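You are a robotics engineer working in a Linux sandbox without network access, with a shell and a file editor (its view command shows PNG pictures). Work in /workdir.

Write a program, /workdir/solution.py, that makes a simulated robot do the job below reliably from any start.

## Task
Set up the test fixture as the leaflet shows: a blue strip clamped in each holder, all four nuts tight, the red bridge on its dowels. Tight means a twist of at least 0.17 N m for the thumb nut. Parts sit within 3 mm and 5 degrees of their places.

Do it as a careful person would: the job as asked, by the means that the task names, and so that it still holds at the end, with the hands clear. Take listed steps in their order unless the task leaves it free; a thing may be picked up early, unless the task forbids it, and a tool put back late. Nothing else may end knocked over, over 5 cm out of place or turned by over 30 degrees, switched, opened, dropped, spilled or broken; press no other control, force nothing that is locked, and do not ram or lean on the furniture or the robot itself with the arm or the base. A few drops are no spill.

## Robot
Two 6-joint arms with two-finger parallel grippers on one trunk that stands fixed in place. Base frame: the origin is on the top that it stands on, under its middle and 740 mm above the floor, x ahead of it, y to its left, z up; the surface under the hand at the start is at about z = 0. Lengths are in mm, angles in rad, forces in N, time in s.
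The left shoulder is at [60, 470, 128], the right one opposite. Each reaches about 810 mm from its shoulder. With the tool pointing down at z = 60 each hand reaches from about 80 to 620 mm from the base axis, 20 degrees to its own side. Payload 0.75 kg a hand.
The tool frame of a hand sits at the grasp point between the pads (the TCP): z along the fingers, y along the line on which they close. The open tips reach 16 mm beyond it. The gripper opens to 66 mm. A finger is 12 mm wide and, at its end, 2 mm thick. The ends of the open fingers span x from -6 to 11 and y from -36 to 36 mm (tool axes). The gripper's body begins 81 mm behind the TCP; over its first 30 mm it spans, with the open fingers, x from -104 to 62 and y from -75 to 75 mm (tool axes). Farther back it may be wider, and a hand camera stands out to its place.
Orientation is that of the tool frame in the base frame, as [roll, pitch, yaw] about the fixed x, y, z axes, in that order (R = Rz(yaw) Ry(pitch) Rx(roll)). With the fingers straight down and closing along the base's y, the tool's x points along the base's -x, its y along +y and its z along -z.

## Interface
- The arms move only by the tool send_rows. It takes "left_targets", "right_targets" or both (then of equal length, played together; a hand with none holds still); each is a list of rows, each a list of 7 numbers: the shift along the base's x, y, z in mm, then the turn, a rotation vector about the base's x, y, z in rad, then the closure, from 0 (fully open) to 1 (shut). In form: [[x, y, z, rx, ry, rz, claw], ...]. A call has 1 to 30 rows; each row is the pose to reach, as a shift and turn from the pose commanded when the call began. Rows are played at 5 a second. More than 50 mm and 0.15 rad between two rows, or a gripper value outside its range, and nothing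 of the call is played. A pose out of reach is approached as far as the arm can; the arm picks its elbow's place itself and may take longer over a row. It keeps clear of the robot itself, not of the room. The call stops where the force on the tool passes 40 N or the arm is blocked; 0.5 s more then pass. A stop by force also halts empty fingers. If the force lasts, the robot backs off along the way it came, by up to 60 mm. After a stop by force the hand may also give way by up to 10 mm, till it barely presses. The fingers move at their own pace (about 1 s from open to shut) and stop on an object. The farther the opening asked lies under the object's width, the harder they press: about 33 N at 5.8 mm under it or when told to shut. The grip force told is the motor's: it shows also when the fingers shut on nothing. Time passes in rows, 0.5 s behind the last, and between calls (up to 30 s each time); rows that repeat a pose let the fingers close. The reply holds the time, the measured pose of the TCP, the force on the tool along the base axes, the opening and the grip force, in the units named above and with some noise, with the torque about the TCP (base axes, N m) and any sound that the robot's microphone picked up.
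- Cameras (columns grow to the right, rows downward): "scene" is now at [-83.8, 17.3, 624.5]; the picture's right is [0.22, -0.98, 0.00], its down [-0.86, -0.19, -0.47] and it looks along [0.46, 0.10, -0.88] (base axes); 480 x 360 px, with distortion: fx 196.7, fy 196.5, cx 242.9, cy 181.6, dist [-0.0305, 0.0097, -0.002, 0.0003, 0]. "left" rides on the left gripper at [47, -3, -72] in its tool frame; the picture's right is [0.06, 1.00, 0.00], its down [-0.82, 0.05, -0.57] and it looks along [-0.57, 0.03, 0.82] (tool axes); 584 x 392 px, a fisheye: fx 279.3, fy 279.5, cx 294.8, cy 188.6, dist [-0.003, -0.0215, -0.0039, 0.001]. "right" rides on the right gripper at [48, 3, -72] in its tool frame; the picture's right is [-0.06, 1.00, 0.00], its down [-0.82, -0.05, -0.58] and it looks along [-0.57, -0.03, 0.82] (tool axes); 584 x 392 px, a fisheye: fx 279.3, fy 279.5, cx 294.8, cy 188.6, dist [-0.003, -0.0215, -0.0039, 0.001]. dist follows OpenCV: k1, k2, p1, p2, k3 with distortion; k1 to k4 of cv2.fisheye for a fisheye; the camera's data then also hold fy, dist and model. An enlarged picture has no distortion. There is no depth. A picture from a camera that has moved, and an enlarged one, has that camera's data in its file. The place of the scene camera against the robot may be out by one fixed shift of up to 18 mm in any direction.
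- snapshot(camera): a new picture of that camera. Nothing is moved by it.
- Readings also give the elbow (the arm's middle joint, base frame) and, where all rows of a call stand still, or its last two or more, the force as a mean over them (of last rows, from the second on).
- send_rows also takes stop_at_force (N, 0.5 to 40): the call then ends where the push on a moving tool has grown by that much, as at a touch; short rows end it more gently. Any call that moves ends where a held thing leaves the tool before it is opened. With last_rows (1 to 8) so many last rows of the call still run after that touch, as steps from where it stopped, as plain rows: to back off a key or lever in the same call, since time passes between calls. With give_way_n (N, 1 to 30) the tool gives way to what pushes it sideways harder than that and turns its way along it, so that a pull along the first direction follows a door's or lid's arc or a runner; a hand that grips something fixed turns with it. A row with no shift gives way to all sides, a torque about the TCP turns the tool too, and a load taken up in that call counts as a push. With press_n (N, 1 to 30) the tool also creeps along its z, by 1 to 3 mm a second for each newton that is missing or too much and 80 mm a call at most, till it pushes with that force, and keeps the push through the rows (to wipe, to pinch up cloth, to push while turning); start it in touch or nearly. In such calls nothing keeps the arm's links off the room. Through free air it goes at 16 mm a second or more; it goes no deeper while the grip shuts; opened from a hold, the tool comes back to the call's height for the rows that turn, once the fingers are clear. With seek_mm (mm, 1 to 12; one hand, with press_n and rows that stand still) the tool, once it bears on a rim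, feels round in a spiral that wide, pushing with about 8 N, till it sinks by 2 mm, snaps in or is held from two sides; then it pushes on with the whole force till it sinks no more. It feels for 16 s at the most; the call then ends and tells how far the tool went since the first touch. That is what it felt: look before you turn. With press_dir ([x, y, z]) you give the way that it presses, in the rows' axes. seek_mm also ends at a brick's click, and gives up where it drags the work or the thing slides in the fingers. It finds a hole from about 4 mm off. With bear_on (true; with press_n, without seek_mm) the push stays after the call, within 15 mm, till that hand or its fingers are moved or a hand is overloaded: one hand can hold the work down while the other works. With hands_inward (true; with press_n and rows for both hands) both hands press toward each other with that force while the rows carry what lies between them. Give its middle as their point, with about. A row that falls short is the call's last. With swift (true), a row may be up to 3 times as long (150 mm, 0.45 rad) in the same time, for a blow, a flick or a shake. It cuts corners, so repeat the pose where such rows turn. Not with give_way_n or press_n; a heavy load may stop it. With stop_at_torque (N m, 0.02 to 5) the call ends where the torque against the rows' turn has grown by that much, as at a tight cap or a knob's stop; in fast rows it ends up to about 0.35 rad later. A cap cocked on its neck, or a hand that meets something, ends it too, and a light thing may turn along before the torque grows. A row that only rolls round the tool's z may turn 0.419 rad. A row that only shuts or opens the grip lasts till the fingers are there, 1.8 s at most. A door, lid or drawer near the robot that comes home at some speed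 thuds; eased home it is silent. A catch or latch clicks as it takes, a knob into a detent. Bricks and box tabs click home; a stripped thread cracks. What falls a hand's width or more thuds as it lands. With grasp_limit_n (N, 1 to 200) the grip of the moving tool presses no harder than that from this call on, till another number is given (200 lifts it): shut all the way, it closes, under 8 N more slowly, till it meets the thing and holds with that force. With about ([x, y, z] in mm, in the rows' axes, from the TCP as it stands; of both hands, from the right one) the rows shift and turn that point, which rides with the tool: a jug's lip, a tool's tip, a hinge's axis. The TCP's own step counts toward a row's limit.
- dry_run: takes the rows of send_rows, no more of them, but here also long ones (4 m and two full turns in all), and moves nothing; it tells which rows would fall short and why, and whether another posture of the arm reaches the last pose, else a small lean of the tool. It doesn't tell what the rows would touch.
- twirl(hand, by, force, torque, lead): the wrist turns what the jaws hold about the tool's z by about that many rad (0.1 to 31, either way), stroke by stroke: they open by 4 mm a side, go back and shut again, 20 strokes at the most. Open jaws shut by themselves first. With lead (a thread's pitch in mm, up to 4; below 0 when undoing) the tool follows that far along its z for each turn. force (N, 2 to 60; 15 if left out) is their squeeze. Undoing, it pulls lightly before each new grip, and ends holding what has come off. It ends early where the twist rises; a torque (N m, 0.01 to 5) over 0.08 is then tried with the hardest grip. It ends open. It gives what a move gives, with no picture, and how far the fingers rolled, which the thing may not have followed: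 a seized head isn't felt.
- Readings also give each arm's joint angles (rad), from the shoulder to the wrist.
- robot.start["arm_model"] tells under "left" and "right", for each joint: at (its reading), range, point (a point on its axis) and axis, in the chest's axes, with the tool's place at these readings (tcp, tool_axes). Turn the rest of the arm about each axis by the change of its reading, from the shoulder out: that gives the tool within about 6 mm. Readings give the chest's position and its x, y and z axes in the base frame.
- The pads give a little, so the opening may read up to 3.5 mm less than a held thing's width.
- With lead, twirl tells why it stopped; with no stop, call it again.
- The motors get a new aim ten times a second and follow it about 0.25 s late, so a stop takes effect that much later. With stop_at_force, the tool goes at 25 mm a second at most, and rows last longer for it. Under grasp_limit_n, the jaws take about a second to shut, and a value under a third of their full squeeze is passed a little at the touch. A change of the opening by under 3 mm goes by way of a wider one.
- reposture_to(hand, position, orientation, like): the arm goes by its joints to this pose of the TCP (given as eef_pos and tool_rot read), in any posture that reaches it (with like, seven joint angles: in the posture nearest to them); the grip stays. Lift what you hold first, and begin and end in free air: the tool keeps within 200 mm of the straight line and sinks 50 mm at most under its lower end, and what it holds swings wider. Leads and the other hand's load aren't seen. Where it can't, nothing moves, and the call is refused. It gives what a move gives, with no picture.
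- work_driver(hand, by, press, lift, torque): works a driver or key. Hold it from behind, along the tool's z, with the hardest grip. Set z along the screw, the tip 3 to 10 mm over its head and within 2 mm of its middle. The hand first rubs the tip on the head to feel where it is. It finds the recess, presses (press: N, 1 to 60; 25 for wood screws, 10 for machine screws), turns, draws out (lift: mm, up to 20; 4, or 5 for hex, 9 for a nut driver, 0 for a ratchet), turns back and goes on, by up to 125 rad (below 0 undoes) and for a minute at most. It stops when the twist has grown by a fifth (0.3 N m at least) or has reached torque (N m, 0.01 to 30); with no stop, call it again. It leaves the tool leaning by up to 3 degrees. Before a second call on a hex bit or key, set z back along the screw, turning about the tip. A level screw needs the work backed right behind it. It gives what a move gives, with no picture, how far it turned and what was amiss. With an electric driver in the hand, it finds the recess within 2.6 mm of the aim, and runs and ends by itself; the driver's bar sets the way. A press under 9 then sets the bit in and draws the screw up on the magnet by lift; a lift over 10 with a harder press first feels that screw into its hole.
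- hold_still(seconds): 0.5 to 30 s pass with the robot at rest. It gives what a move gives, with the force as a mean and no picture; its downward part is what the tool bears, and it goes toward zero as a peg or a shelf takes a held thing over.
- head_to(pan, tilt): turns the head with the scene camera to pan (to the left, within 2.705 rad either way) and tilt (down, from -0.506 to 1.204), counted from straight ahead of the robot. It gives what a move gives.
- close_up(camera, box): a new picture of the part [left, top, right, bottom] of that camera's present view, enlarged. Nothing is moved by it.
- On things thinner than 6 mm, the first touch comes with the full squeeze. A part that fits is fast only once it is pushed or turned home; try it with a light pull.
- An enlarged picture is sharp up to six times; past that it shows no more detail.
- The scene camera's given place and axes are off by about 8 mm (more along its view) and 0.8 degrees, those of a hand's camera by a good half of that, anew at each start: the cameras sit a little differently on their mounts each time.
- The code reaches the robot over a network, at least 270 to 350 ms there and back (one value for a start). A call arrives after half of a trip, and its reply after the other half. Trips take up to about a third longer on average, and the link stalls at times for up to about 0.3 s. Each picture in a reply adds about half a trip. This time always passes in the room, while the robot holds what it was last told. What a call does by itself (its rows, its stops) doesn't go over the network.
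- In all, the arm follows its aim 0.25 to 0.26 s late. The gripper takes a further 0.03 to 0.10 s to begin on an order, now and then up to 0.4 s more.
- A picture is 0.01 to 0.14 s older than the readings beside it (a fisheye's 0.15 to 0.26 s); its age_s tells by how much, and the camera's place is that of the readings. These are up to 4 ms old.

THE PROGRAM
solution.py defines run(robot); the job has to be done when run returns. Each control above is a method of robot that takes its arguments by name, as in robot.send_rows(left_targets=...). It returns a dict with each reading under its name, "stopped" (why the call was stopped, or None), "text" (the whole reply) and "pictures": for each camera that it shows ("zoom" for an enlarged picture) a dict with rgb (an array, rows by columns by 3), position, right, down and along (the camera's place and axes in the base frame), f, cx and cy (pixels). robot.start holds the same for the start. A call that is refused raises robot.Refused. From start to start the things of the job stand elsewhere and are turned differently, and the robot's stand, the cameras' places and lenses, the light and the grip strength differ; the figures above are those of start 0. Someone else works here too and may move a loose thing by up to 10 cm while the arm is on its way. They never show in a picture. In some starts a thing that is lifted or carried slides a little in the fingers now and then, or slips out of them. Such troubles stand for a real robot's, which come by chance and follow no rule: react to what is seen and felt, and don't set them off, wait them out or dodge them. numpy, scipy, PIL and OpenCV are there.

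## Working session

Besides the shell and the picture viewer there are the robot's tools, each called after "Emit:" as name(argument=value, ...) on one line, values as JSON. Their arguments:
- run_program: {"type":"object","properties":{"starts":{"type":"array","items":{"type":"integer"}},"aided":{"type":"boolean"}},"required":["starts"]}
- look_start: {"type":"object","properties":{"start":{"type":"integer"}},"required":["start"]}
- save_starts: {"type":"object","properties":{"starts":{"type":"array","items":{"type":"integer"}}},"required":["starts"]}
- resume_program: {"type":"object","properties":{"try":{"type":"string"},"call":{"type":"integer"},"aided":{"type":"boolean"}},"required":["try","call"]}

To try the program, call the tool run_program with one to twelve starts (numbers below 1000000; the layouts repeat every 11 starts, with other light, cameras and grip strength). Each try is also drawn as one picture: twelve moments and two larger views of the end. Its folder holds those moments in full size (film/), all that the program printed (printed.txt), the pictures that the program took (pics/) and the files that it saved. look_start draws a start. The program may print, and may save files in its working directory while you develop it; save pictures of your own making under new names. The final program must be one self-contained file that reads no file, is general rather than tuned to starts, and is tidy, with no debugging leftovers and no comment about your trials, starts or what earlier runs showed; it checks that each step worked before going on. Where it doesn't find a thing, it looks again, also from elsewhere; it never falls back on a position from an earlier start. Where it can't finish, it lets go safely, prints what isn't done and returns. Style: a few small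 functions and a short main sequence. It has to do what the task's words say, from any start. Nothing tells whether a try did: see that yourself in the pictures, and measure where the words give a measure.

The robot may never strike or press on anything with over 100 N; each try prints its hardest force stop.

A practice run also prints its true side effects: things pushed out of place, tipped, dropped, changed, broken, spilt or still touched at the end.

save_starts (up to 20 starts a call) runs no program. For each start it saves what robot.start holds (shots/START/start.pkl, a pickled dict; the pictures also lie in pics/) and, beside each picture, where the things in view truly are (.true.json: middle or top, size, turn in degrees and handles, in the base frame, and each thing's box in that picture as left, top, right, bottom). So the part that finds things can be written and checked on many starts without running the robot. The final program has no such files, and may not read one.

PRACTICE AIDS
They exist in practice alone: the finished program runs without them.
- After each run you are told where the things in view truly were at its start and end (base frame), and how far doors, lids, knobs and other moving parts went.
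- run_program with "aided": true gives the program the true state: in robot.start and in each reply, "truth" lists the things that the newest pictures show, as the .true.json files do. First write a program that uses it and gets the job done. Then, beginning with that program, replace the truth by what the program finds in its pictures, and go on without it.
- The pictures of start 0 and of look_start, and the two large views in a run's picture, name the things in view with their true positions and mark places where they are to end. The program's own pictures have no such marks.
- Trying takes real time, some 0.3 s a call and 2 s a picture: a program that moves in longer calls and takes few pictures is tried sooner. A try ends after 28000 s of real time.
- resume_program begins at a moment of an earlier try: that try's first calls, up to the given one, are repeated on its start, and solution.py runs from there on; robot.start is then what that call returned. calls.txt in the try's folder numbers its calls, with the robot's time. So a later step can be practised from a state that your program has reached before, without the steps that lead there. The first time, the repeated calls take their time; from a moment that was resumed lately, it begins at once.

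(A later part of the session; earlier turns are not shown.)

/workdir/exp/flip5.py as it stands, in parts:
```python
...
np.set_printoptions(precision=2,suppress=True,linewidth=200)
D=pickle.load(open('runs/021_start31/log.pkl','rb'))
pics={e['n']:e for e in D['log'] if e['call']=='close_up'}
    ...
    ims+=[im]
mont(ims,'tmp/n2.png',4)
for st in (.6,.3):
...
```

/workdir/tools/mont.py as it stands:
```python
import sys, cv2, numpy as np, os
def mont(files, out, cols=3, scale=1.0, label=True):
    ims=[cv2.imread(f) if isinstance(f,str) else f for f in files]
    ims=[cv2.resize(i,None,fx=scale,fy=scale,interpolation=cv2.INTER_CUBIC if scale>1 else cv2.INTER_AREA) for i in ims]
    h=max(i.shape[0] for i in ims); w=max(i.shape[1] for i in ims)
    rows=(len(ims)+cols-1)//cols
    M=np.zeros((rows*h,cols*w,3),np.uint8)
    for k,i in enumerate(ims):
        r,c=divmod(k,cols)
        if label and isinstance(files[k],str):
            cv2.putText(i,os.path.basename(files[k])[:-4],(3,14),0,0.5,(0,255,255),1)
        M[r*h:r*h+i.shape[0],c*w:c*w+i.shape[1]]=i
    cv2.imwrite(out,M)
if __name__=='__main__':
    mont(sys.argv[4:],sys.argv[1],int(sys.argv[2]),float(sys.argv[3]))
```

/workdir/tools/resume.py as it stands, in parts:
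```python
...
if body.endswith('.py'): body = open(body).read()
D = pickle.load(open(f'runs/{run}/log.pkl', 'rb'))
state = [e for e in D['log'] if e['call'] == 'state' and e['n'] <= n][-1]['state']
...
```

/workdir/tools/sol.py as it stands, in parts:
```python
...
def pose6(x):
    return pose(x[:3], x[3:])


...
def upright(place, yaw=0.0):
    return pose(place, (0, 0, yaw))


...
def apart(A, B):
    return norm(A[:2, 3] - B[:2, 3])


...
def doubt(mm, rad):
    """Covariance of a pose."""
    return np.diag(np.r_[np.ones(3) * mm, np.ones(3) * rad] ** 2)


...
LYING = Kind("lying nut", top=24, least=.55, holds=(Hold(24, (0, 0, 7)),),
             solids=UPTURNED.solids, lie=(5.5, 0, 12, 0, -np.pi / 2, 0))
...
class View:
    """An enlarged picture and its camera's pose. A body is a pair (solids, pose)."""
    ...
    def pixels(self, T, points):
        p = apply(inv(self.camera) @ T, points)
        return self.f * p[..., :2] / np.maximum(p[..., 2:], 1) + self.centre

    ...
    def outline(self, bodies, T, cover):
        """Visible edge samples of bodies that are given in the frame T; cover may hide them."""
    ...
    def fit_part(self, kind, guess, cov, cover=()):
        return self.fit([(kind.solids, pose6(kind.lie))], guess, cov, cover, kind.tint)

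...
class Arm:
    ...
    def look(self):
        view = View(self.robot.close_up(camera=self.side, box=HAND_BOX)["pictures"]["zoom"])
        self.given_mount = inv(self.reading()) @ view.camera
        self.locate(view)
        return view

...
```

```bash
cd /workdir; grep -v " dry \|step_down\|fit find\|close_up" runs/022_start31/printed.txt | cut -c1-150
```

```text
===== #0 t0 install thumb nut
  #1 t998 move r [ 266.8 -116.3   47.2] -> [ 255.2 -398.7  222. ] [ 0.1 -0.5 23.1] F [-4.9, -2.2, -4.6] 0.01 gap 38.2 
    ident thumb nut score 0.00 at [200. 107.   4.] 0
    ident thumb nut score 0.00 at [ 90. 106.   4.] 0
    ident thumb nut score 0.85 at [ -12.51 -348.72    4.04] 0
    ident thumb nut score 0.63 at [ -45.45 -307.42    5.41] 0
    ident thumb nut score 0.00 at [207. -14.   4.] 0
  #4 t1004 grip r [0. 0. 0.] -> [ 256.3 -398.6  222.9] [ 0.1 -0.7 23.1] F [-3.3, -1.2, -2.7] 0.01 gap 38.2 
  #7 t1009 move r [-299.7   91.   -92.8] -> [ -41.  -309.1  129.8] [ -0.    0.4 122.6] F [3.5, -5.7, -2.8] -0.02 gap 38.2 
  #8 t1010 move r [ -5.7   4.1 -34.7] -> [ -49.  -299.9   99.4] [ -0.2  -0.9 123.3] F [0.9, 1.2, 4.3] 0.04 gap 38.2 
    ident upturned nut score 0.84 at [ -47.67 -307.66    8.16] 1
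TROUBLE #9 a thumb nut has toppled
  #10 t1014 grip r [0. 0. 0.] -> [ -48.9 -300.5   99.1] [ -0.2  -0.8 123.3] F [1.1, 0.3, 4.6] 0.04 gap 38.2 
  #11 t1017 move r [-0.3  0.2 54.8] -> [ -47.6 -302.9  146.9] [ -0.1   0.4 123.4] F [-1.4, 1.2, -6.5] 0.01 gap 38.2 
    ident upturned nut score 0.82 at [ -47.34 -308.12    7.27] 0
  #13 t1024 move r [304.  -94.6  73. ] -> [ 254.3 -398.2  222.1] [ 0.1 -0.3 23.2] F [-5.8, -2.2, -5.2] 0.0 gap 38.2 
    ident bridge score 0.88 at [ 165.16 -158.06   -4.69] -81
    ident bridge score 0.37 at [ 167.03 -180.44   -0.98] -81
    ident bridge score 0.37 at [ 158.82 -131.96   -0.37] -81
    ident bridge score 0.48 at [  69.3  -143.06   -0.11] -7
  #45 t1039 grip r [0. 0. 0.] -> [ 256.2 -397.6  224.3] [-0.1 -0.8 23.1] F [-3.1, -0.6, -2.8] 0.03 gap 38.2 
  #48 t1043 move r [-301.5   89.3  -94.2] -> [ -44.8 -309.1  129.2] [  0.    0.4 123. ] F [3.5, -5.5, -2.4] 0.01 gap 38.2 
  #49 t1045 move r [ -3.9   3.4 -33.3] -> [ -50.3 -301.6   99.8] [  0.1  -0.9 123.7] F [-1.0, 1.2, 4.9] -0.01 gap 38.2 
    ident upturned nut score 0.83 at [ -48.   -307.77    8.61] 0
  #51 t1050 move r [  1.   -3.7 -42.4] -> [ -50.1 -304.9   57.1] [  0.   -0.1 122.4] F [0.8, 0.1, 4.1] 0.01 gap 38.2 
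    ident thumb nut score 0.94 at [ -14.19 -347.7     6.24] 0
    ident upturned nut score 0.74 at [ -47.55 -306.45    7.45] 1
  #53 t1057 move r [  1.2   0.9 -18.9] -> [ -49.5 -304.6   37.5] [  0.    0.4 120.6] F [-0.4, 0.2, 5.1] 0.03 gap 38.2 
  > come_down 3 calls [ 0.22  0.39  0.53  0.09 -0.36  0.12]
  #57 t1063 grip r [0. 0. 0.] -> [ -48.9 -303.7   26.3] [ -0.4   0.1 120.2] F [-0.2, -0.4, 5.2] -0.01 gap 25.4 
  #58 t1064 pick r [-4.1  6.2  8. ] -> [ -50.  -302.8   28.6] [ -0.1  -0.6 120.4] F [-1.3, 1.4, -8.4] 0.05 gap 25.3 
  #59 t1067 rise r [ -0.9   0.2 109.2] -> [ -51.  -300.7  136.9] [ -0.1  -0.5 120.6] F [0.0, 1.1, -7.6] 0.03 gap 25.3 
  #60 t1069 move r [116.1  67.9  -6.1] -> [  63.4 -234.6  134.7] [-0.1 -0.5 88.3] F [-0.7, -8.5, -2.8] -0.01 gap 25.4 
  #61 t1071 move r [  3.3   1.6 -80.5] -> [  66.1 -227.9   56.7] [-0.1 -1.  88.4] F [1.2, 1.0, 5.2] 0.0 gap 25.4 
  #62 t1073 move r [  0.3  -4.6 -12.9] -> [  66.6 -233.    43.3] [-0.1  0.1 88.4] F [-1.4, 1.1, 3.8] -0.03 gap 25.3 
  #69 t1082 lower r [0. 0. 6.] -> [  67.1 -236.1   25.9] [-0.   1.1 88.5] F [0.2, 3.7, -7.4] -0.01 gap 25.3 
  > lower 7 calls [ 0.77 -3.93  2.3  -1.09 -0.01 -0.03]
  #70 t1084 grip r [0. 0. 0.] -> [  67.1 -236.3   26.1] [ 0.2  1.2 88.6] F [0.3, -0.3, -5.7] -0.01 gap 38.6 
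  #71 t1086 move r [-0.3  0.3 54.6] -> [  66.5 -237.    79.3] [ 0.3  1.2 88.6] F [-0.1, -0.6, -6.4] -0.05 gap 38.6 
  #72 t1088 move r [-0.1  1.5  0.8] -> [  66.6 -234.2   81.5] [  0.3   0.1 102.8] F [-0.1, 4.3, -3.6] -0.05 gap 38.6 
    ident upturned nut score 0.80 at [  69.19 -241.42    6.08] 0
  #74 t1092 rise r [-0.2  0.3 56.3] -> [  66.7 -234.2  136.2] [  0.2   0.1 102.9] F [0.5, 0.7, -6.8] -0.04 gap 38.6 
  #75 t1094 move r [-2.6  9.  -5.2] -> [  64.7 -223.4  134.8] [  0.3  30.9 103.6] F [1.2, -8.8, -1.7] 0.0 gap 38.6 
  #76 t1096 move r [ -0.9  -1.6 -42.6] -> [  63.3 -222.2   94.7] [ -0.1  30.7 103.3] F [-0.5, 2.3, 5.1] -0.07 gap 38.6 
    ident upturned nut score 0.89 at [  69.1  -241.91    6.49] 0
  #78 t1101 move r [  3.2  -9.2 -41.2] -> [  66.2 -231.7   53.6] [ -0.1  31.4 103.1] F [-0.7, 1.7, 4.7] -0.09 gap 38.6 
    ident upturned nut score 0.89 at [  69.14 -241.97    6.13] 0
  #80 t1106 move r [  0.5   0.4 -18.6] -> [  66.8 -232.3   34.6] [  0.1  31.6 103. ] F [-0.7, 1.8, 4.3] 0.05 gap 38.6 
  > come_down 4 calls [ 0.37 -0.37 -0.25 -0.37  0.03 -0.05]
  #85 t1113 grip r [0. 0. 0.] -> [  67.  -231.9   22.6] [  0.3  31.8 103.3] F [-0.5, 0.9, 2.0] -0.08 gap 24.0 
  #86 t1114 pick r [0.3 7.3 3.6] -> [  66.9 -230.5   22.9] [  0.1  31.4 103.2] F [-0.9, 2.1, -1.0] -0.13 gap 24.0 
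  #87 t1117 move r [  2.1 -11.   25. ] -> [  66.6 -237.3   52.5] [  0.  -38.8 103.1] F [1.0, 8.7, -2.5] -0.1 gap 24.0 
  #97 t1131 lower r [-0.  0.  6.] -> [  67.5 -236.6   32. ] [  0.  -39.2 102.9] F [2.4, 8.4, -0.8] -0.04 gap 23.6 
  > lower 10 calls [-0.53  6.53  3.08  1.91  0.48 -0.2 ]
  #98 t1132 grip r [0. 0. 0.] -> [  67.  -238.2   30.6] [  0.1 -38.7 102.6] F [3.6, 4.6, -2.4] 0.11 gap 38.5 
  #99 t1135 move r [-0.8  0.6 54.4] -> [  64.8 -241.1   80.9] [  0.1 -38.2 102.8] F [-1.8, 1.4, -8.1] -0.24 gap 38.5 
  #100 t1137 move r [ 0.7  4.5 -0.3] -> [  69.4 -233.9   83.6] [  0.   -0.4 103.4] F [0.4, -7.6, -2.0] -0.06 gap 38.5 
    ident upturned nut score 0.83 at [  64.48 -231.05    7.69] -1
  #102 t1142 rise r [-0.2  0.3 54.1] -> [  68.2 -234.4  134.2] [  0.2   0.3 103.3] F [0.6, 1.8, -6.8] 0.01 gap 38.5 
  #103 t1144 move r [-4.1  9.2 -3.2] -> [  64.4 -223.9  134.9] [ -0.   30.6 103.4] F [1.0, -9.4, -2.4] -0.02 gap 38.5 
  #104 t1146 move r [ -0.6  -1.1 -42.7] -> [  64.5 -222.1   94.6] [ -0.2  31.2 103.3] F [0.6, 1.5, 4.9] 0.05 gap 38.5 
    ident upturned nut score 0.86 at [  64.28 -228.88    6.42] 0
  #106 t1151 move r [ -2.6   3.8 -41.1] -> [  61.8 -217.8   53.5] [ -0.1  31.5 103. ] F [-0.1, 2.0, 5.5] 0.07 gap 38.5 
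    ident upturned nut score 0.91 at [  64.2  -228.86    6.02] 0
  #108 t1155 move r [ -0.1  -0.5 -18.6] -> [  61.9 -217.8   34.5] [  0.   31.4 103.2] F [0.6, 2.2, 5.0] -0.01 gap 38.5 
  > come_down 3 calls [-0.13  0.48 -0.35  0.15  0.08 -0.13]
  #112 t1161 grip r [0. 0. 0.] -> [  61.4 -218.5   22.1] [  0.1  31.3 103. ] F [-1.3, 2.4, 6.0] -0.03 gap 23.5 
  #113 t1162 pick r [0.1 7.3 3.6] -> [  61.6 -216.4   22.2] [ -0.2  30.7 103.1] F [-1.0, 3.8, 0.0] -0.05 gap 23.5 
  #114 t1165 move r [  7.2 -25.2  25.7] -> [  65.2 -237.3   51.2] [  0.2 -38.4 103.1] F [3.1, 7.8, 0.2] 0.26 gap 23.5 
  #123 t1178 lower r [-0.  0.  6.] -> [  65.9 -237.    33.5] [  0.2 -39.2 102.5] F [4.2, 4.5, -0.3] 0.08 gap 23.5 
  > lower 9 calls [-2.11  6.14  4.63  1.9   0.6  -0.5 ]
  #124 t1179 grip r [0. 0. 0.] -> [  66.1 -238.5   32.6] [  0.2 -38.8 102.6] F [-2.2, 0.4, 1.6] -0.07 gap 38.5 
  #125 t1182 move r [-0.8  0.6 54.4] -> [  66.  -241.1   83.2] [  0.7 -38.  102.3] F [-2.2, 2.3, -6.2] -0.21 gap 38.5 
  #126 t1184 move r [-0.4  4.5 -2.7] -> [  67.4 -235.2   83. ] [ -0.1  -0.5 103.3] F [-0.3, -7.3, -3.4] -0.1 gap 38.5 
    ident thumb nut score 0.54 at [  64.89 -236.57   10.7 ] 0
===== #127 t1184 install thumb nut
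  #128 t1189 rise r [-0.2  0.3 54.7] -> [  66.8 -233.9  133.4] [  0.1   0.3 103.1] F [0.7, 0.6, -6.7] 0.0 gap 38.5 
  #129 t1192 move r [ 190.9 -163.4   86.2] -> [ 258.2 -395.5  224.4] [-0.5 -0.7 23.3] F [-5.9, -1.8, -5.9] 0.0 gap 38.5 
    ident thumb nut score 0.00 at [200. 107.   4.] 0
    ident thumb nut score 0.00 at [ 90. 106.   4.] 0
    ident thumb nut score 0.83 at [ -12.32 -346.44    4.11] 0
    ident lying nut score 0.74 at [  64.88 -235.69    4.07] 102
    ident thumb nut score 0.00 at [207. -14.   4.] 0
  #132 t1198 grip r [0. 0. 0.] -> [ 258.9 -395.2  225.3] [-0.5 -0.7 23.3] F [-4.9, -1.1, -3.9] 0.03 gap 38.5 
  #135 t1202 move r [-191.6  159.7  -94.9] -> [  65.5 -238.7  130.1] [-0.   0.2 88.4] F [0.5, -8.0, -1.9] -0.01 gap 38.5 
  #136 t1204 move r [ -0.3   5.8 -36.4] -> [  65.7 -228.5   97.7] [-0.1 -0.8 89.2] F [0.3, 1.2, 5.3] -0.03 gap 38.5 
    ident thumb nut score 0.54 at [  65.45 -240.98    6.62] 0
  #138 t1210 move r [ -0.1  -9.7 -41.3] -> [  66.3 -238.7   55. ] [-0.1 -0.3 89. ] F [-0.7, 1.2, 6.4] 0.0 gap 38.5 
    ident lying nut score 0.57 at [  64.48 -235.79    7.96] 103
TROUBLE #139 a thumb nut has toppled
  #140 t1214 grip r [0. 0. 0.] -> [  66.5 -239.2   54.6] [-0.  -0.2 89. ] F [-0.2, 0.9, 5.5] 0.05 gap 38.5 
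  #141 t1216 move r [-0.3  0.3 54.6] -> [  65.7 -243.3  103.6] [-0.1  1.2 88.8] F [0.3, 1.0, -7.7] -0.06 gap 38.5 
    ident thumb nut score 0.56 at [  64.97 -240.6    15.57] 0
  #143 t1221 rise r [-0.1  0.2 34.2] -> [  65.3 -242.4  137.7] [-0.1  1.3 88.7] F [-0.4, 0.2, -6.7] -0.05 gap 38.5 
  #144 t1224 move r [ 192.5 -154.9   82. ] -> [ 257.9 -394.9  221.5] [ 0.  -0.9 23.6] F [-5.5, -2.2, -6.2] -0.01 gap 38.5 
    ident bridge score 0.88 at [ 165.21 -158.09   -4.78] -81
    ident bridge score 0.37 at [ 167.   -180.53   -0.88] -81
    ident bridge score 0.37 at [ 158.86 -131.97   -0.39] -81
    ident bridge score 0.48 at [  69.25 -140.97   -0.13] -7
  #175 t1241 grip r [0. 0. 0.] -> [ 259.  -394.6  223.4] [ 0.  -1.1 23.5] F [-1.6, -0.1, -1.4] 0.03 gap 38.5 
  #178 t1245 move r [-191.6  154.2  -93. ] -> [  67.4 -244.   128.6] [ 0.   0.5 88.3] F [0.1, -7.2, -1.4] 0.02 gap 38.5 
  #179 t1246 move r [ -2.1   6.3 -23.4] -> [  65.5 -233.   109.4] [ 0.  -0.6 88.8] F [0.9, 0.2, 5.2] -0.02 gap 38.5 
    ident thumb nut score 0.58 at [  65.11 -241.29   17.14] 0
  #181 t1251 move r [ -0.2  -5.5 -42.6] -> [  64.8 -237.7   67.7] [ 0.  -0.4 88.9] F [1.0, 1.1, 5.6] 0.04 gap 38.5 
    ident thumb nut score 0.45 at [  65.73 -243.21   20.19] 0
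    ident lying nut score 0.57 at [  64.39 -236.09    8.78] 103
TROUBLE #182 a thumb nut has toppled
  #183 t1258 grip r [0. 0. 0.] -> [  65.  -238.7   66.9] [-0.  -0.2 88.9] F [0.2, 0.7, 3.1] 0.02 gap 38.5 
  #184 t1260 move r [-0.3  0.3 54.7] -> [  64.5 -240.7  114.3] [ 0.1  1.  88.7] F [0.6, 0.0, -6.7] 0.0 gap 38.5 
===== #184 t1260 install thumb nut
  #185 t1262 rise r [-0.1  0.1 23.6] -> [  63.6 -241.   138.7] [ 0.1  1.  88.7] F [0.4, 0.7, -6.2] -0.04 gap 38.5 
  #186 t1265 move r [ 194.1 -156.3   81. ] -> [ 258.3 -396.   222.6] [-0.1 -0.8 23.5] F [-5.3, -0.9, -6.7] 0.04 gap 38.5 
    ident thumb nut score 0.00 at [200. 107.   4.] 0
    ident thumb nut score 0.00 at [ 90. 106.   4.] 0
    ident thumb nut score 0.83 at [ -12.32 -346.42    4.15] 0
    ident lying nut score 0.73 at [  64.89 -235.69    4.06] 102
    ident thumb nut score 0.00 at [207. -14.   4.] 0
  #189 t1272 grip r [0. 0. 0.] -> [ 259.2 -395.8  223.9] [-0.1 -1.  23.5] F [-4.6, -1.2, -3.6] 0.01 gap 38.5 
  #202 t1280 move r [-271.6   51.7  -93.7] -> [ -10.5 -345.6  131. ] [  0.1  11.9 120. ] F [1.3, -1.6, -1.6] -0.02 gap 38.5 
  #203 t1282 move r [ -4.6   4.3 -37.3] -> [ -18.4 -337.6   96.2] [ -0.2  10.8 120.6] F [-0.3, 0.6, 4.7] 0.0 gap 38.5 
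    ident thumb nut score 0.84 at [ -14.17 -345.08    6.  ] 0
  #205 t1287 move r [  1.4  -2.4 -40.5] -> [ -17.8 -339.    55.7] [ -0.1  11.1 120.4] F [-0.8, 0.7, 5.0] 0.05 gap 38.5 
    ident thumb nut score 0.80 at [ -14.25 -344.87    5.52] 0
  #207 t1291 move r [  0.6  -0.7 -18.6] -> [ -17.7 -340.5   36.8] [  0.1  11.7 120.4] F [-1.8, 0.6, 5.1] 0.04 gap 38.5 
  > come_down 3 calls [ 0.05  0.2  -0.43 -0.23  0.04  0.04]
  #211 t1297 grip r [0. 0. 0.] -> [ -17.2 -339.5   24.4] [  0.2  11.7 120.5] F [-1.0, 0.0, 4.6] 0.01 gap 23.9 
  #212 t1298 pick r [-3.8  6.4  6.4] -> [ -18.4 -338.    26.9] [ -0.   10.7 120.2] F [0.1, 2.2, -5.1] -0.02 gap 23.9 
  #213 t1300 rise r [ -0.8   0.4 111.7] -> [ -18.5 -336.3  138.2] [  0.   10.6 120.1] F [-0.1, 0.4, -6.7] 0.02 gap 23.9 
  #214 t1305 move r [195.2 329.6  -2.2] -> [172.2  -6.3 132.3] [ 0.  11.4 76.3] F [-4.3, -17.8, -4.2] -0.01 gap 23.9 
      fit learn_place base plate score 0.72 size 3286 d [-0.16 -0.23  0.4   0.39 -0.03  0.18] at [123.51  44.2    0.4 ]
      fit <genexpr> thumb nut score 0.77 size 317 d [ 0.34 -0.33  0.03 -0.24 -1.34 -0.06] at [171.07 -12.12 112.77]
      fit <genexpr> thumb nut score 0.77 size 317 d [ 0.52 -0.35  0.01 -0.42 -2.17  1.09] at [171.25 -12.14 112.75]
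  #216 t1308 move r [  3.4  -1.2 -13.9] -> [176.3  -6.2 118.3] [ 1.3 11.6 76.2] F [-1.9, -7.7, 0.2] 0.02 gap 23.9 
  > come_down 3 calls [ 0.08 -0.56 -0.87 -0.27 -0.06  0.08]
      fit learn_place base plate score 0.73 size 3270 d [-0.16  0.21  0.34  0.4   0.01 -0.03] at [123.52  44.64   0.34]
      fit <genexpr> thumb nut score 0.75 size 317 d [-0.1  -0.23  0.2   0.01 -0.67  0.06] at [174.12 -13.88  90.05]
      fit <genexpr> thumb nut score 0.75 size 313 d [ 0.04 -0.21  0.17 -0.01 -1.25  1.01] at [174.26 -13.87  90.02]
  > come_down 3 calls [-0.26 -0.52  0.24 -0.33 -0.63  0.02]
  #229 t1326 lower r [0. 0. 6.] -> [176.   -6.7  97.7] [ 1.4 11.5 76.1] F [-2.9, -10.8, -0.5] 0.0 gap 23.9 
  > lower 6 calls [ 0.21  0.14 -0.21  0.08 -0.62 -0.21]
  #230 t1328 grip r [0. 0. 0.] -> [175.9  -6.9  97.6] [ 1.4 11.6 76.1] F [-1.9, -6.7, 0.1] 0.02 gap 37.5 
  #231 t1330 move r [ 0.1  0.2 55. ] -> [175.9  -7.8 145.1] [ 1.4 12.6 76.2] F [-3.6, -12.1, -5.5] -0.01 gap 37.5 
      fit learn_place base plate score 0.71 size 3488 d [ 0.13  0.25  0.01  0.28 -0.05 -0.1 ] at [123.8   44.69   0.01]
      fit inspect thumb nut score 0.81 size 247 d [ 0.22  0.65 -0.16  2.8  -0.69  0.01] at [174.27 -12.58  78.64]
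  #233 snapshot scene
TRUTH [([180.0, 102.0, 64.0], 0, -120.0), ([80.0, 102.0, 64.0], 0, -108.0), ([70.0, -231.0, 17.0], 90, -167.0), ([180.0, -8.0, 86.0], 0, -144.0)]
===== #233 t1330 install thumb nut
  #234 t1333 grip r [0. 0. 0.] -> [175.9  -7.5 145.7] [ 1.5 12.6 76.2] F [-2.5, -8.9, -4.5] -0.02 gap 37.5 
  #237 t1337 move r [-111.7 -226.5  -18.1] -> [  68.4 -231.8  138.3] [-0.1 -0.5 54.5] F [1.7, 9.5, 2.5] -0.01 gap 37.5 
  #238 t1339 move r [ -1.6  -1.8 -44.4] -> [  65.5 -234.    97. ] [ 0.1 -0.8 54.4] F [0.1, 1.8, 5.1] 0.02 gap 37.5 
    ident lying nut score 0.59 at [  63.67 -236.08   10.6 ] 103
TROUBLE #239 a thumb nut has toppled
  #240 t1343 grip r [0. 0. 0.] -> [  65.4 -234.9   96.1] [ 0.1 -0.7 54.4] F [0.5, 1.2, 3.4] 0.0 gap 37.5 
  #241 t1346 move r [-0.2  0.3 54.7] -> [  65.2 -237.1  143.5] [-0.6  0.2 54.4] F [-0.1, 0.4, -6.8] -0.02 gap 37.5 
    ident thumb nut score 0.55 at [  64.72 -240.74    7.81] 0
  #243 t1352 move r [ 191.8 -160.3   76.1] -> [ 256.1 -396.3  223.4] [ 0.9 -0.3 23. ] F [-5.3, -1.2, -6.1] -0.02 gap 37.5 
    ident bridge score 0.88 at [ 165.19 -158.07   -4.74] -81
    ident bridge score 0.37 at [ 166.98 -180.49   -0.87] -81
    ident bridge score 0.37 at [ 158.86 -131.95   -0.43] -81
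    ident bridge score 0.48 at [  69.23 -140.97   -0.11] -7
  #294 t1374 grip r [0. 0. 0.] -> [ 257.2 -395.9  225.3] [ 0.9 -0.4 22.8] F [-2.1, 0.1, -1.4] -0.04 gap 37.5 
  #297 t1378 move r [-189.5  155.5  -94.8] -> [  66.4 -243.4  128.5] [ 0.2  0.4 88.7] F [0.5, -7.9, -3.5] -0.03 gap 37.5 
  #298 t1379 move r [ -1.4   5.4 -30.9] -> [  65.6 -233.   101.8] [ 0.1 -1.  89.1] F [0.9, 0.5, 5.5] 0.03 gap 37.5 
    ident thumb nut score 0.54 at [  65.61 -240.32   15.88] 0
< truncated lines 166-337 >
    ident thumb nut score 0.90 at [179.81  10.55  64.28] 0
    ident lying nut score 0.50 at [172.5  -89.81  73.98] 161
    ident thumb nut score 0.36 at [167.39  38.93  64.71] 0
  #532 t1737 move r [ 7.9 84.7 -1.4] -> [ 139.9 -127.4  187.6] [-0.3  0.1 86.3] F [-2.3, -8.6, -4.3] 0.0 gap 38.5 
  #533 t1739 move r [-109.    -2.2    2.3] -> [  29.9 -127.3  186.9] [-0.3  0.3 86.3] F [-2.0, 9.2, 0.4] 0.05 gap 38.5 
    ident lying nut score 0.40 at [ -3.77 -53.05   5.59] -87
    ident lying nut score 0.43 at [ -2.01 -59.43  18.29] -91
    ident thumb nut score 0.00 at [ 78. 120.  18.] 0
    ident thumb nut score 0.00 at [ 77. 118.  42.] 0
    ident lying nut score 0.54 at [ 69.83 -51.22  43.72] -110
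    ident lying nut score 0.41 at [  1.81 -72.23  41.5 ] -74
    ident lying nut score 0.42 at [165.8  -76.45  41.52] 179
    ident lying nut score 0.53 at [ 67.21 -59.47  57.19] -103
    ident lying nut score 0.51 at [68.15 65.35 72.8 ] -98
  #535 t1763 move r [109.2  -0.4   0.1] -> [ 140.1 -130.   188.6] [ 0.1 -0.  85.9] F [-2.5, -9.3, -3.7] 0.0 gap 38.5 
  #536 t1766 move r [-80.4 -69.8   0.7] -> [  61.4 -195.4  192.1] [-0.9 -0.6 17.2] F [0.3, 9.6, 2.3] 0.03 gap 38.5 
    ident lying nut score 0.45 at [ 39.93 -87.26  39.81] 177
    ident lying nut score 0.39 at [ 142.49 -186.6    63.25] -169
  #538 t1775 move r [136.6 -54.4  -2.2] -> [ 197.3 -255.1  189.7] [-0.2  0.1 -0.1] F [-3.4, -4.1, -2.3] 0.02 gap 38.5 
    ident lying nut score 0.49 at [ 170.59 -199.22   39.04] 114
    ident thumb nut score 0.49 at [ 168.68 -196.46   54.94] 0
  #540 t1783 grip r [0. 0. 0.] -> [ 198.1 -254.6  190.1] [ 0.  -0.1 -0.1] F [-1.9, -1.9, -0.3] -0.01 gap 38.5 
  #543 t1787 move r [-11.2 265.3 -34.3] -> [183.4  11.4 150.8] [-0.2 -0.1  7.3] F [-4.7, -16.6, -5.6] -0.03 gap 38.5 
TROUBLE #544 the thumb nut is not where it was
  #545 t1789 grip r [0. 0. 0.] -> [183.4  11.7 151. ] [-0.2 -0.1  7.3] F [-3.6, -16.5, -4.9] 0.01 gap 38.5 
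  #546 t1791 move r [ 0.1  0.3 55.1] -> [183.4  12.2 206. ] [-0.2  0.   7.3] F [-4.9, -17.8, -7.7] 0.0 gap 38.5 
===== #546 t1791 install thumb nut
  #547 t1792 grip r [0. 0. 0.] -> [183.5  12.3 206.1] [-0.2  0.   7.3] F [-4.9, -16.8, -6.7] -0.03 gap 38.5 
  #550 t1796 move r [-119.8 -242.4  -78.3] -> [  67.4 -229.1  134.5] [ 0.9  0.7 88.3] F [1.1, 8.4, 3.0] 0.01 gap 38.5 
  #551 t1798 move r [ -0.9  -0.5 -40.9] -> [  65.4 -229.7   96. ] [ 0.4 -0.6 88.8] F [0.3, 0.7, 4.7] -0.02 gap 38.5 
    ident thumb nut score 0.54 at [  66.87 -237.75   16.72] 0
  #553 t1803 move r [  1.7  -5.2 -29.6] -> [  66.2 -234.    66.1] [-0.  -0.4 88.8] F [-0.2, 1.2, 4.3] 0.02 gap 38.5 
    ident thumb nut score 0.48 at [  66.58 -237.04   14.72] 0
    ident thumb nut score 0.60 at [  66.97 -237.41   13.01] 0
  #555 t1811 move r [  0.9  -0.5 -21.4] -> [  67.4 -234.3   45.3] [-0.   0.1 88.3] F [-1.2, 0.7, 5.4] 0.02 gap 38.5 
  > come_down 2 calls [ 0.05  0.77  1.15 -0.04  0.02 -0.51]
  #558 t1816 grip r [0. 0. 0.] -> [  67.2 -234.    33.2] [ 0.   0.2 88. ] F [-0.1, 0.5, 5.1] -0.04 gap 23.5 
  #559 t1817 pick r [0.2 7.4 8. ] -> [  67.1 -231.8   35.7] [-0.  -0.6 87.8] F [1.1, 2.6, -5.8] 0.0 gap 23.5 
  #560 t1819 rise r [ -0.5   0.6 102.9] -> [  67.  -230.6  136.1] [-0.2 -0.8 87.7] F [0.1, 0.4, -6.9] 0.0 gap 23.5 
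  #561 t1822 move r [  9.8 220.2  -0. ] -> [ 75.7 -10.1 135.9] [ 0.1 -0.4 88.4] F [-0.2, -13.9, -3.4] -0.04 gap 23.5 
      fit learn_place base plate score 0.64 size 3913 d [-0.1  -0.11  0.36  0.1   0.04 -0.1 ] at [123.57  44.33   0.36]
      fit <genexpr> thumb nut score 0.39 size 335 d [-0.19  0.99 -0.81 -1.92 -0.7  -0.03] at [ 75.42 -11.83 115.35]
      fit <genexpr> thumb nut score 0.43 size 348 d [ 0.31 -2.21  2.42 -7.76 -1.45  1.56] at [ 75.92 -15.02 118.58]
TROUBLE #562 the thumb nut does not sit in the hand as it was taken
  #563 t1827 move r [ -11.4 -225.1   -6.2] -> [  66.4 -230.3  134.7] [ 0.1 -0.2 87.9] F [0.7, 8.5, 0.1] -0.01 gap 23.5 
  #564 t1830 move r [  1.1  -4.6 -81.5] -> [  66.4 -236.8   57.5] [ 0.1 -0.7 88.1] F [0.6, -0.1, 4.6] 0.05 gap 23.5 
  #574 t1844 lower r [-0.  0.  6.] -> [  67.1 -236.4   32. ] [ 0.1 -0.5 88.4] F [-0.5, 4.8, -4.0] 0.02 gap 23.7 
  > lower 10 calls [-0.02 -1.85 -0.52  0.48  0.06  0.36]
  #575 t1845 grip r [0. 0. 0.] -> [  66.9 -237.5   32.1] [ 0.1 -0.1 88.1] F [-0.9, -1.0, -3.0] -0.05 gap 38.6 
  #576 t1847 move r [-0.4  0.3 54.4] -> [  67.1 -238.9   83.4] [-0.   0.6 87.8] F [0.3, -0.2, -8.0] -0.01 gap 38.6 
===== #576 t1847 install thumb nut
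  #577 t1849 rise r [-0.2  0.3 54.2] -> [  67.2 -237.9  137. ] [ 0.   0.5 88. ] F [0.8, 0.6, -7.7] -0.02 gap 38.6 
  #578 t1852 move r [ 189.8 -159.2   82.6] -> [ 256.2 -397.3  223.5] [-0.3 -0.8 23.2] F [-5.0, -1.8, -6.2] -0.05 gap 38.6 
    ident thumb nut score 0.00 at [200. 107.   4.] 0
    ident thumb nut score 0.00 at [ 90. 106.   4.] 0
    ident thumb nut score 0.00 at [213. -14.   4.] 0
    ident lying nut score 0.68 at [  66.98 -235.38    4.18] 90
    ident thumb nut score 0.00 at [195.67 105.44  12.  ] 0
    ident thumb nut score 0.00 at [208.67 -13.56  12.  ] 0
    ident thumb nut score 0.00 at [194.67 -13.56  40.  ] 0
  #582 t1860 move l [-137.  -194.5  -24.3] -> [131.7 213.  194.1] [ -0.2  -0.2 -85.6] F [-1.5, 7.1, -2.7] 0.07 gap 33.0 
    ident lying nut score 0.51 at [355.88 166.3    1.02] 166
    ident thumb nut score 0.00 at [183.  63.  18.] 0
    ident thumb nut score 0.47 at [312.75 183.5   45.79] 0
    ident thumb nut score 0.00 at [178. -36.  64.] 0
  #584 t1868 move l [  6.9 -83.4  -3.1] -> [139.5 129.3 189.1] [ -0.   -0.4 -86.4] F [-1.7, 9.0, -4.0] -0.04 gap 33.0 
  #585 t1870 move l [-112.3    0.5    0.7] -> [ 30.8 125.3 187.5] [  0.4   0.4 -86.1] F [-1.3, -9.8, 0.1] -0.05 gap 33.0 
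    ident thumb nut score 0.00 at [206.  81.  18.] 0
    ident lying nut score 0.36 at [ 8.52 47.14 20.36] 84
    ident thumb nut score 0.39 at [138.19 -99.72  64.48] 0
  #587 t1878 move l [111.9   0.2   0.1] -> [137.3 129.4 189.4] [  0.    0.3 -85.6] F [-1.1, 7.5, -1.1] 0.01 gap 33.0 
  #588 t1881 move l [-78.3  70.4  -0.2] -> [ 62.4 196.7 190.8] [  1.3  -0.7 -17.4] F [-0.2, -9.0, 2.3] -0.02 gap 33.0 
    ident thumb nut score 0.00 at [86. 70. 18.] 0
    ident thumb nut score 0.49 at [300.38 175.97  39.8 ] 0
  #590 t1887 move l [142.5  55.5  -0.8] -> [197.9 253.6 192.6] [ 0.1  0.2 -0.1] F [-3.7, 5.3, -2.4] 0.03 gap 33.0 
    ident lying nut score 0.52 at [374.01 223.89   5.35] 177
    ident lying nut score 0.55 at [435.9  271.79  79.42] 173
    ident thumb nut score 0.47 at [172.08 118.69  64.95] 0
  #592 t1899 move l [ 65.3 152.2  26.9] -> [260.8 397.3 218. ] [ -1.2   0.6 -23. ] F [-1.5, -1.0, -5.1] 0.06 gap 33.0 
  #593 t1902 move r [-123.7  184.6  -32.8] -> [ 135.2 -213.3  189.4] [ 0.3  0.4 85.3] F [-1.6, -6.5, -3.7] 0.0 gap 38.6 
    ident thumb nut score 0.00 at [184.  39.  18.] 0
    ident thumb nut score 0.00 at [63. 30. 18.] 0
    ident thumb nut score 0.00 at [71.  1. 42.] 0
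    ident thumb nut score 0.00 at [184.   7.  42.] 0
    ident thumb nut score 0.00 at [179.  11.  64.] 0
    ident thumb nut score 0.29 at [ 79.23 -27.06  64.84] 0
    ident thumb nut score 0.37 at [166.74  38.    64.62] 0
    ident thumb nut score 0.41 at [83.5  37.77 65.16] 0
    ident lying nut score 0.49 at [173.14 -87.83  71.91] 162
  #595 t1914 move r [ 6.  83.   1.4] -> [ 139.4 -129.9  188.6] [-0.1 -0.3 86.2] F [-1.9, -9.7, -4.6] 0.01 gap 38.6 
  #596 t1916 move r [-108.4    0.3    1.3] -> [  29.8 -125.2  189.3] [-0.2  0.2 86.1] F [-1.0, 11.7, 1.5] -0.01 gap 38.6 
    ident lying nut score 0.43 at [ -4.72 -53.82   5.62] -85
    ident lying nut score 0.58 at [ 77.92 -36.21  -0.72] 82
    ident lying nut score 0.45 at [ -3.07 -60.31  18.73] -88
    ident thumb nut score 0.00 at [ 78. 120.  18.] 0
    ident lying nut score 0.43 at [ 75.85 -42.55  16.5 ] -83
    ident thumb nut score 0.00 at [ 77. 117.  42.] 0
    ident lying nut score 0.47 at [ 71.04 -47.37  38.5 ] -102
    ident lying nut score 0.52 at [67.87 65.9  72.5 ] -97
    ident lying nut score 0.48 at [ 65.81 -64.31  63.77] -96
  #598 t1938 move r [109.2  -0.3   0.1] -> [ 138.5 -128.3  190.8] [-0.1  0.3 85.9] F [-2.9, -9.9, -4.9] -0.03 gap 38.6 
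  #599 t1941 move r [-78.7 -71.6  -1.6] -> [  61.8 -196.9  190.9] [-1.  -0.8 17.1] F [1.3, 9.2, 2.2] -0.01 gap 38.6 
    ident lying nut score 0.46 at [ 42.45 -76.91  21.16] 177
    ident lying nut score 0.45 at [ 40.47 -87.03  40.16] 177
  #601 t1947 move r [136.2 -52.7  -1. ] -> [ 197.2 -252.8  190.5] [-0.1  0.1  0.3] F [-3.9, -3.9, -0.4] 0.0 gap 38.6 
    ident lying nut score 0.42 at [ 174.76 -199.94   18.01] -102
    ident thumb nut score 0.48 at [ 168.3  -196.17   55.44] 0
  #603 t1954 grip r [0. 0. 0.] -> [ 197.7 -252.4  190.9] [0.1 0.1 0.3] F [-2.6, -3.0, -1.0] -0.01 gap 38.6 
  #606 t1958 move r [-129.    19.3  -60.9] -> [  69.1 -232.6  134.2] [ 0.8 -0.3 87.6] F [0.8, 1.6, 3.9] -0.03 gap 38.6 
  #607 t1959 move r [ -1.8  -0.1 -40.2] -> [  66.2 -231.7   94.2] [ 0.1  0.1 88.6] F [-0.1, 1.5, 5.0] 0.0 gap 38.6 
    ident thumb nut score 0.54 at [  67.9  -241.51   18.37] 0
  #609 t1964 move r [  1.8  -7.  -26.2] -> [  68.2 -238.5   68.3] [ 0.1  0.  88.8] F [-0.3, 1.4, 5.5] -0.02 gap 38.6 
    ident thumb nut score 0.47 at [  67.85 -241.16   17.13] 0
    ident thumb nut score 0.61 at [  67.55 -241.09   14.26] 0
  #611 t1971 move r [ -0.3   0.3 -22.2] -> [  68.4 -238.2   45. ] [ 0.1 -0.1 87.9] F [0.3, 0.2, 3.1] 0.02 gap 38.6 
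  > come_down 2 calls [-0.01  0.59  0.38  0.09  0.08 -0.03]
  #614 t1976 grip r [0. 0. 0.] -> [  67.3 -237.8   33.7] [ 0.1  0.  87.8] F [0.2, 0.5, 4.4] -0.03 gap 23.7 
  #615 t1977 pick r [0.2 7.4 8. ] -> [  66.5 -235.7   35.8] [ 0.5 -0.8 88. ] F [-0.8, 2.5, -5.5] 0.07 gap 23.7 
  #616 t1979 rise r [ -0.6   0.6 102.8] -> [  66.2 -233.5  138.8] [ 0.4 -0.8 87.7] F [0.1, 0.3, -7.3] 0.0 gap 23.7 
  #617 t1982 move r [ 10.6 223.2  -2.4] -> [ 75.8 -11.  134.4] [-0.  -0.5 88.3] F [-0.6, -14.3, -3.1] -0.06 gap 23.7 
      fit learn_place base plate score 0.64 size 3938 d [-0.14  0.    0.2   0.06  0.01 -0.01] at [123.53  44.44   0.2 ]
      fit <genexpr> thumb nut score 0.39 size 335 d [ 0.12  1.32 -0.65 -2.03 -0.45  0.04] at [ 75.99 -12.49 114.08]
      fit <genexpr> thumb nut score 0.52 size 256 d [ 0.31 11.43 -7.22 21.33 -0.4  -0.11] at [ 76.18  -2.37 107.52]
  #619 t1985 move r [-1.7 -0.  -6.7] -> [ 73.5 -10.6 127. ] [-0.4 21.3 88.3] F [-0.9, -20.3, -3.6] 0.01 gap 23.7 
  > come_down 2 calls [-0.25  0.11  0.77 -0.64 -0.14 -0.01]
      fit learn_place base plate score 0.68 size 2647 d [ 0.18  0.13 -0.54  0.07 -0.13 -0.01] at [123.85  44.57  -0.54]
      fit <genexpr> thumb nut score 0.51 size 246 d [-0.22  0.74 -3.73  1.24 -0.07 -0.  ] at [ 73.54 -13.13  88.37]
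      fit <genexpr> thumb nut score 0.51 size 242 d [-0.86  0.26 -4.12 -0.53  2.46 -0.2 ] at [ 72.9  -13.61  87.98]
  > come_down 1 calls [-0.45  0.31 -1.63  0.47 -0.22 -0.03]
  #628 t1998 lower r [0. 0. 6.] -> [ 73.7 -11.7 112.8] [-0.3 22.2 88. ] F [-0.3, 1.8, 3.3] 0.01 gap 23.7 
  > lower 5 calls [-0.49  0.56  2.27  0.36 -0.15 -0.1 ]
  #629 t2000 grip r [0. 0. 0.] -> [ 73.9 -12.6 110.6] [-0.4 22.5 88.1] F [0.0, -3.1, -0.7] 0.03 gap 38.3 
  #630 t2002 move r [ 0.3  0.4 55. ] -> [ 73.6 -12.6 166.2] [-0.4 22.4 87.9] F [-0.5, -21.6, -5.8] 0.06 gap 38.3 
      fit learn_place base plate score 0.67 size 2839 d [ 0.17 -0.28 -0.18 -0.06 -0.05  0.06] at [123.84  44.16  -0.18]
      fit inspect thumb nut score 0.30 size 199 d [-0.99  0.95  0.52 -0.28 -0.18  0.  ] at [ 73.06 -12.94  79.32]
TROUBLE #631 the thumb nut does not sit in its place
===== #631 t2002 install thumb nut
  #632 t2008 move r [ 180.6 -386.4   50.6] -> [ 260.1 -399.   225.4] [-0.  0. 23.] F [6.9, 3.6, 4.8] -0.03 gap 38.3 
    ident thumb nut score 0.00 at [200. 107.   4.] 0
    ident thumb nut score 0.00 at [ 90. 106.   4.] 0
    ident thumb nut score 0.85 at [  90.57 -108.94    2.99] 0
    ident thumb nut score 0.00 at [214. -14.   4.] 0
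  #635 t2013 grip r [0. 0. 0.] -> [ 259.8 -399.1  225. ] [ 0.1  0.1 23. ] F [5.5, 2.3, 3.0] -0.01 gap 38.3 
  #638 t2017 move r [-164.7  290.1  -93.3] -> [  91.6 -111.7  127. ] [-0.1  0.  84.9] F [-1.1, -9.0, -1.8] 0.01 gap 38.3 
  #639 t2019 move r [ -0.6   5.6 -34.2] -> [  90.5 -101.8   97.9] [-0.1 -0.5 85.4] F [0.6, 0.7, 4.6] 0.02 gap 38.3 
    ident thumb nut score 0.85 at [  91.1  -108.92    2.16] 0
  #641 t2024 move r [  1.   -4.4 -45.9] -> [  90.2 -105.1   51.6] [-0.1 -0.2 85.5] F [0.0, 1.4, 4.5] -0.01 gap 38.3 
    ident thumb nut score 0.86 at [  91.05 -108.29    1.18] 0
  #643 t2028 move r [  1.1  -0.3 -18.8] -> [  91.7 -105.    32.3] [-0.1 -0.2 85.3] F [0.2, 1.3, 5.3] 0.0 gap 38.3 
  > come_down 3 calls [-0.34 -0.48  0.6  -0.27  0.28  0.33]
  #647 t2034 grip r [0. 0. 0.] -> [  91.1 -105.8   21.1] [ 0.3  0.3 85.6] F [0.1, -1.0, 5.9] 0.01 gap 23.2 
  #648 t2035 pick r [0.6 7.4 8. ] -> [  91.9 -102.4   21.3] [ 0.2 -0.7 85.5] F [0.1, 6.8, -2.6] 0.05 gap 23.2 
  #649 t2038 rise r [ -0.5   0.6 117.4] -> [  92.2 -101.3  134.8] [ 0.3 -0.5 85.4] F [-0.4, -0.6, -5.7] -0.03 gap 23.2 
  #650 t2039 move r [-16.8  91.    0.2] -> [ 76.4 -10.9 139.7] [-0.1 -0.9 88.1] F [-0.3, -13.6, -3.2] 0.02 gap 23.2 
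      fit learn_place base plate score 0.64 size 3831 d [-0.17  0.41  0.44  0.11  0.01  0.01] at [123.5   44.85   0.44]
      fit <genexpr> thumb nut score 0.75 size 327 d [ 0.15  1.75 -1.19  1.24 -0.58 -0.06] at [ 76.61 -12.11 118.64]
      fit <genexpr> thumb nut score 0.74 size 326 d [ 0.2   1.87 -1.27  1.6  -0.81 -0.53] at [ 76.66 -11.99 118.56]
  #652 t2043 move r [ -2.3  -1.  -19.8] -> [ 73.4  -9.8 123.5] [ 0.5  0.6 88. ] F [0.8, -1.7, 2.2] 0.04 gap 23.2 
  > come_down 2 calls [ 0.23  0.08  1.85 -0.11 -0.41  0.13]
      fit learn_place base plate score 0.65 size 3688 d [ 0.26 -0.03  0.01 -0.02 -0.05 -0.04] at [123.93  44.41   0.01]
      fit <genexpr> thumb nut score 0.80 size 319 d [ 0.49 -0.58 -0.27 -0.9  -0.43 -0.02] at [ 74.6  -14.39  92.38]
      fit <genexpr> thumb nut score 0.80 size 319 d [ 0.53 -0.63 -0.25 -1.11 -0.62 -0.13] at [ 74.65 -14.44  92.4 ]
  > come_down 2 calls [-0.12 -0.23 -0.03 -1.11 -0.91 -0.17]
  #661 t2055 lower r [0. 0. 6.] -> [ 73.7 -11.3  99.2] [ 0.1  1.6 88.3] F [-1.0, -3.9, -3.0] -0.05 gap 23.2 
  > lower 4 calls [ 0.17  0.17 -0.56 -1.23 -0.9   0.08]
  #662 t2057 grip r [0. 0. 0.] -> [ 73.7 -13.2  99.5] [ 0.1  2.2 88.3] F [-0.6, -6.1, -2.3] 0.01 gap 37.4 
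  #663 t2059 move r [-0.   0.2 54.9] -> [ 73.1 -12.9 142.3] [ 0.1  3.7 88.2] F [0.8, 2.5, -7.4] 0.01 gap 37.4 
      fit learn_place base plate score 0.66 size 3965 d [-0.26 -0.04  0.52  0.1  -0.03  0.02] at [123.41  44.4    0.52]
      fit inspect thumb nut score 0.83 size 289 d [ 0.13  0.21 -0.23  0.35 -0.74  0.  ] at [ 74.18 -13.68  78.57]
  #665 snapshot scene
TRUTH [([180.0, 102.0, 64.0], 0, -120.0), ([80.0, 102.0, 64.0], 0, -108.0), ([80.0, -8.0, 86.0], 0, 10.0), ([180.0, -8.0, 86.0], 0, -144.0)]
END 665 calls 374.698392604 s cpu
                                                                                                                                                      
```

```bash
cd /workdir && cat > exp/flip7.py <<'E'
import sys,pickle,time; sys.path.insert(0,'tools')
from sol import *
from mont import mont
np.set_printoptions(precision=2,suppress=True,linewidth=200)
out=[]
for run,lo,hi,T in (('021_start31',66,80,upright((67,-231,5),-.62)),('022_start31',127,554,upright((64.7,-235.8,5),1.79)),('022_start31',577,610,upright((67,-235.4,5),1.57))):
    D=pickle.load(open(f'runs/{run}/log.pkl','rb'))
    pics={e['n']:e for e in D['log'] if e['call']=='close_up'}; done=set()
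    for e in D['log']:
        if e['call']=='fit' and lo<=e['n']<=hi and e['n'] not in done and apart(e['guess'],T)<20:
            done.add(e['n']); out.append(dict(run=run,n=e['n'],cam=pics[e['n']]['args']['camera'],pic=pics[e['n']]['reply']['pictures']['zoom'],camera=e['camera'],guess=e['guess'],true=T))
pickle.dump(out,open('tmp/lieset.pkl','wb'))
ims=[]
for s in out:
    v=View(s['pic']); v.camera=s['camera']
    f=v.fit_part(LYING,s['true'],doubt(1.5,(.01,.01,.05))); p=f.pose
    u=v.pixels(p,[(0,0,12)])[0].astype(int)
    im=cv2.resize(cv2.getRectSubPix(v.rgb,(81,81),tuple(map(float,u)))[...,::-1],None,fx=2.5,fy=2.5,interpolation=cv2.INTER_CUBIC)
    for q in np.round((v.pixels(p,v.outline([(LYING.solids,pose6(LYING.lie))],p,[])[:,:3])-u+40.5)*2.5-.5).astype(int): im[q[1],q[0]]=(255,0,0)
    cv2.putText(im,f"{s['n']} {f.score:.2f}",(3,14),0,.5,(0,255,255),1); ims+=[im]
mont(ims,'tmp/n2.png',8); print(len(out))
E
python3 exp/flip7.py
```

```text
36
```

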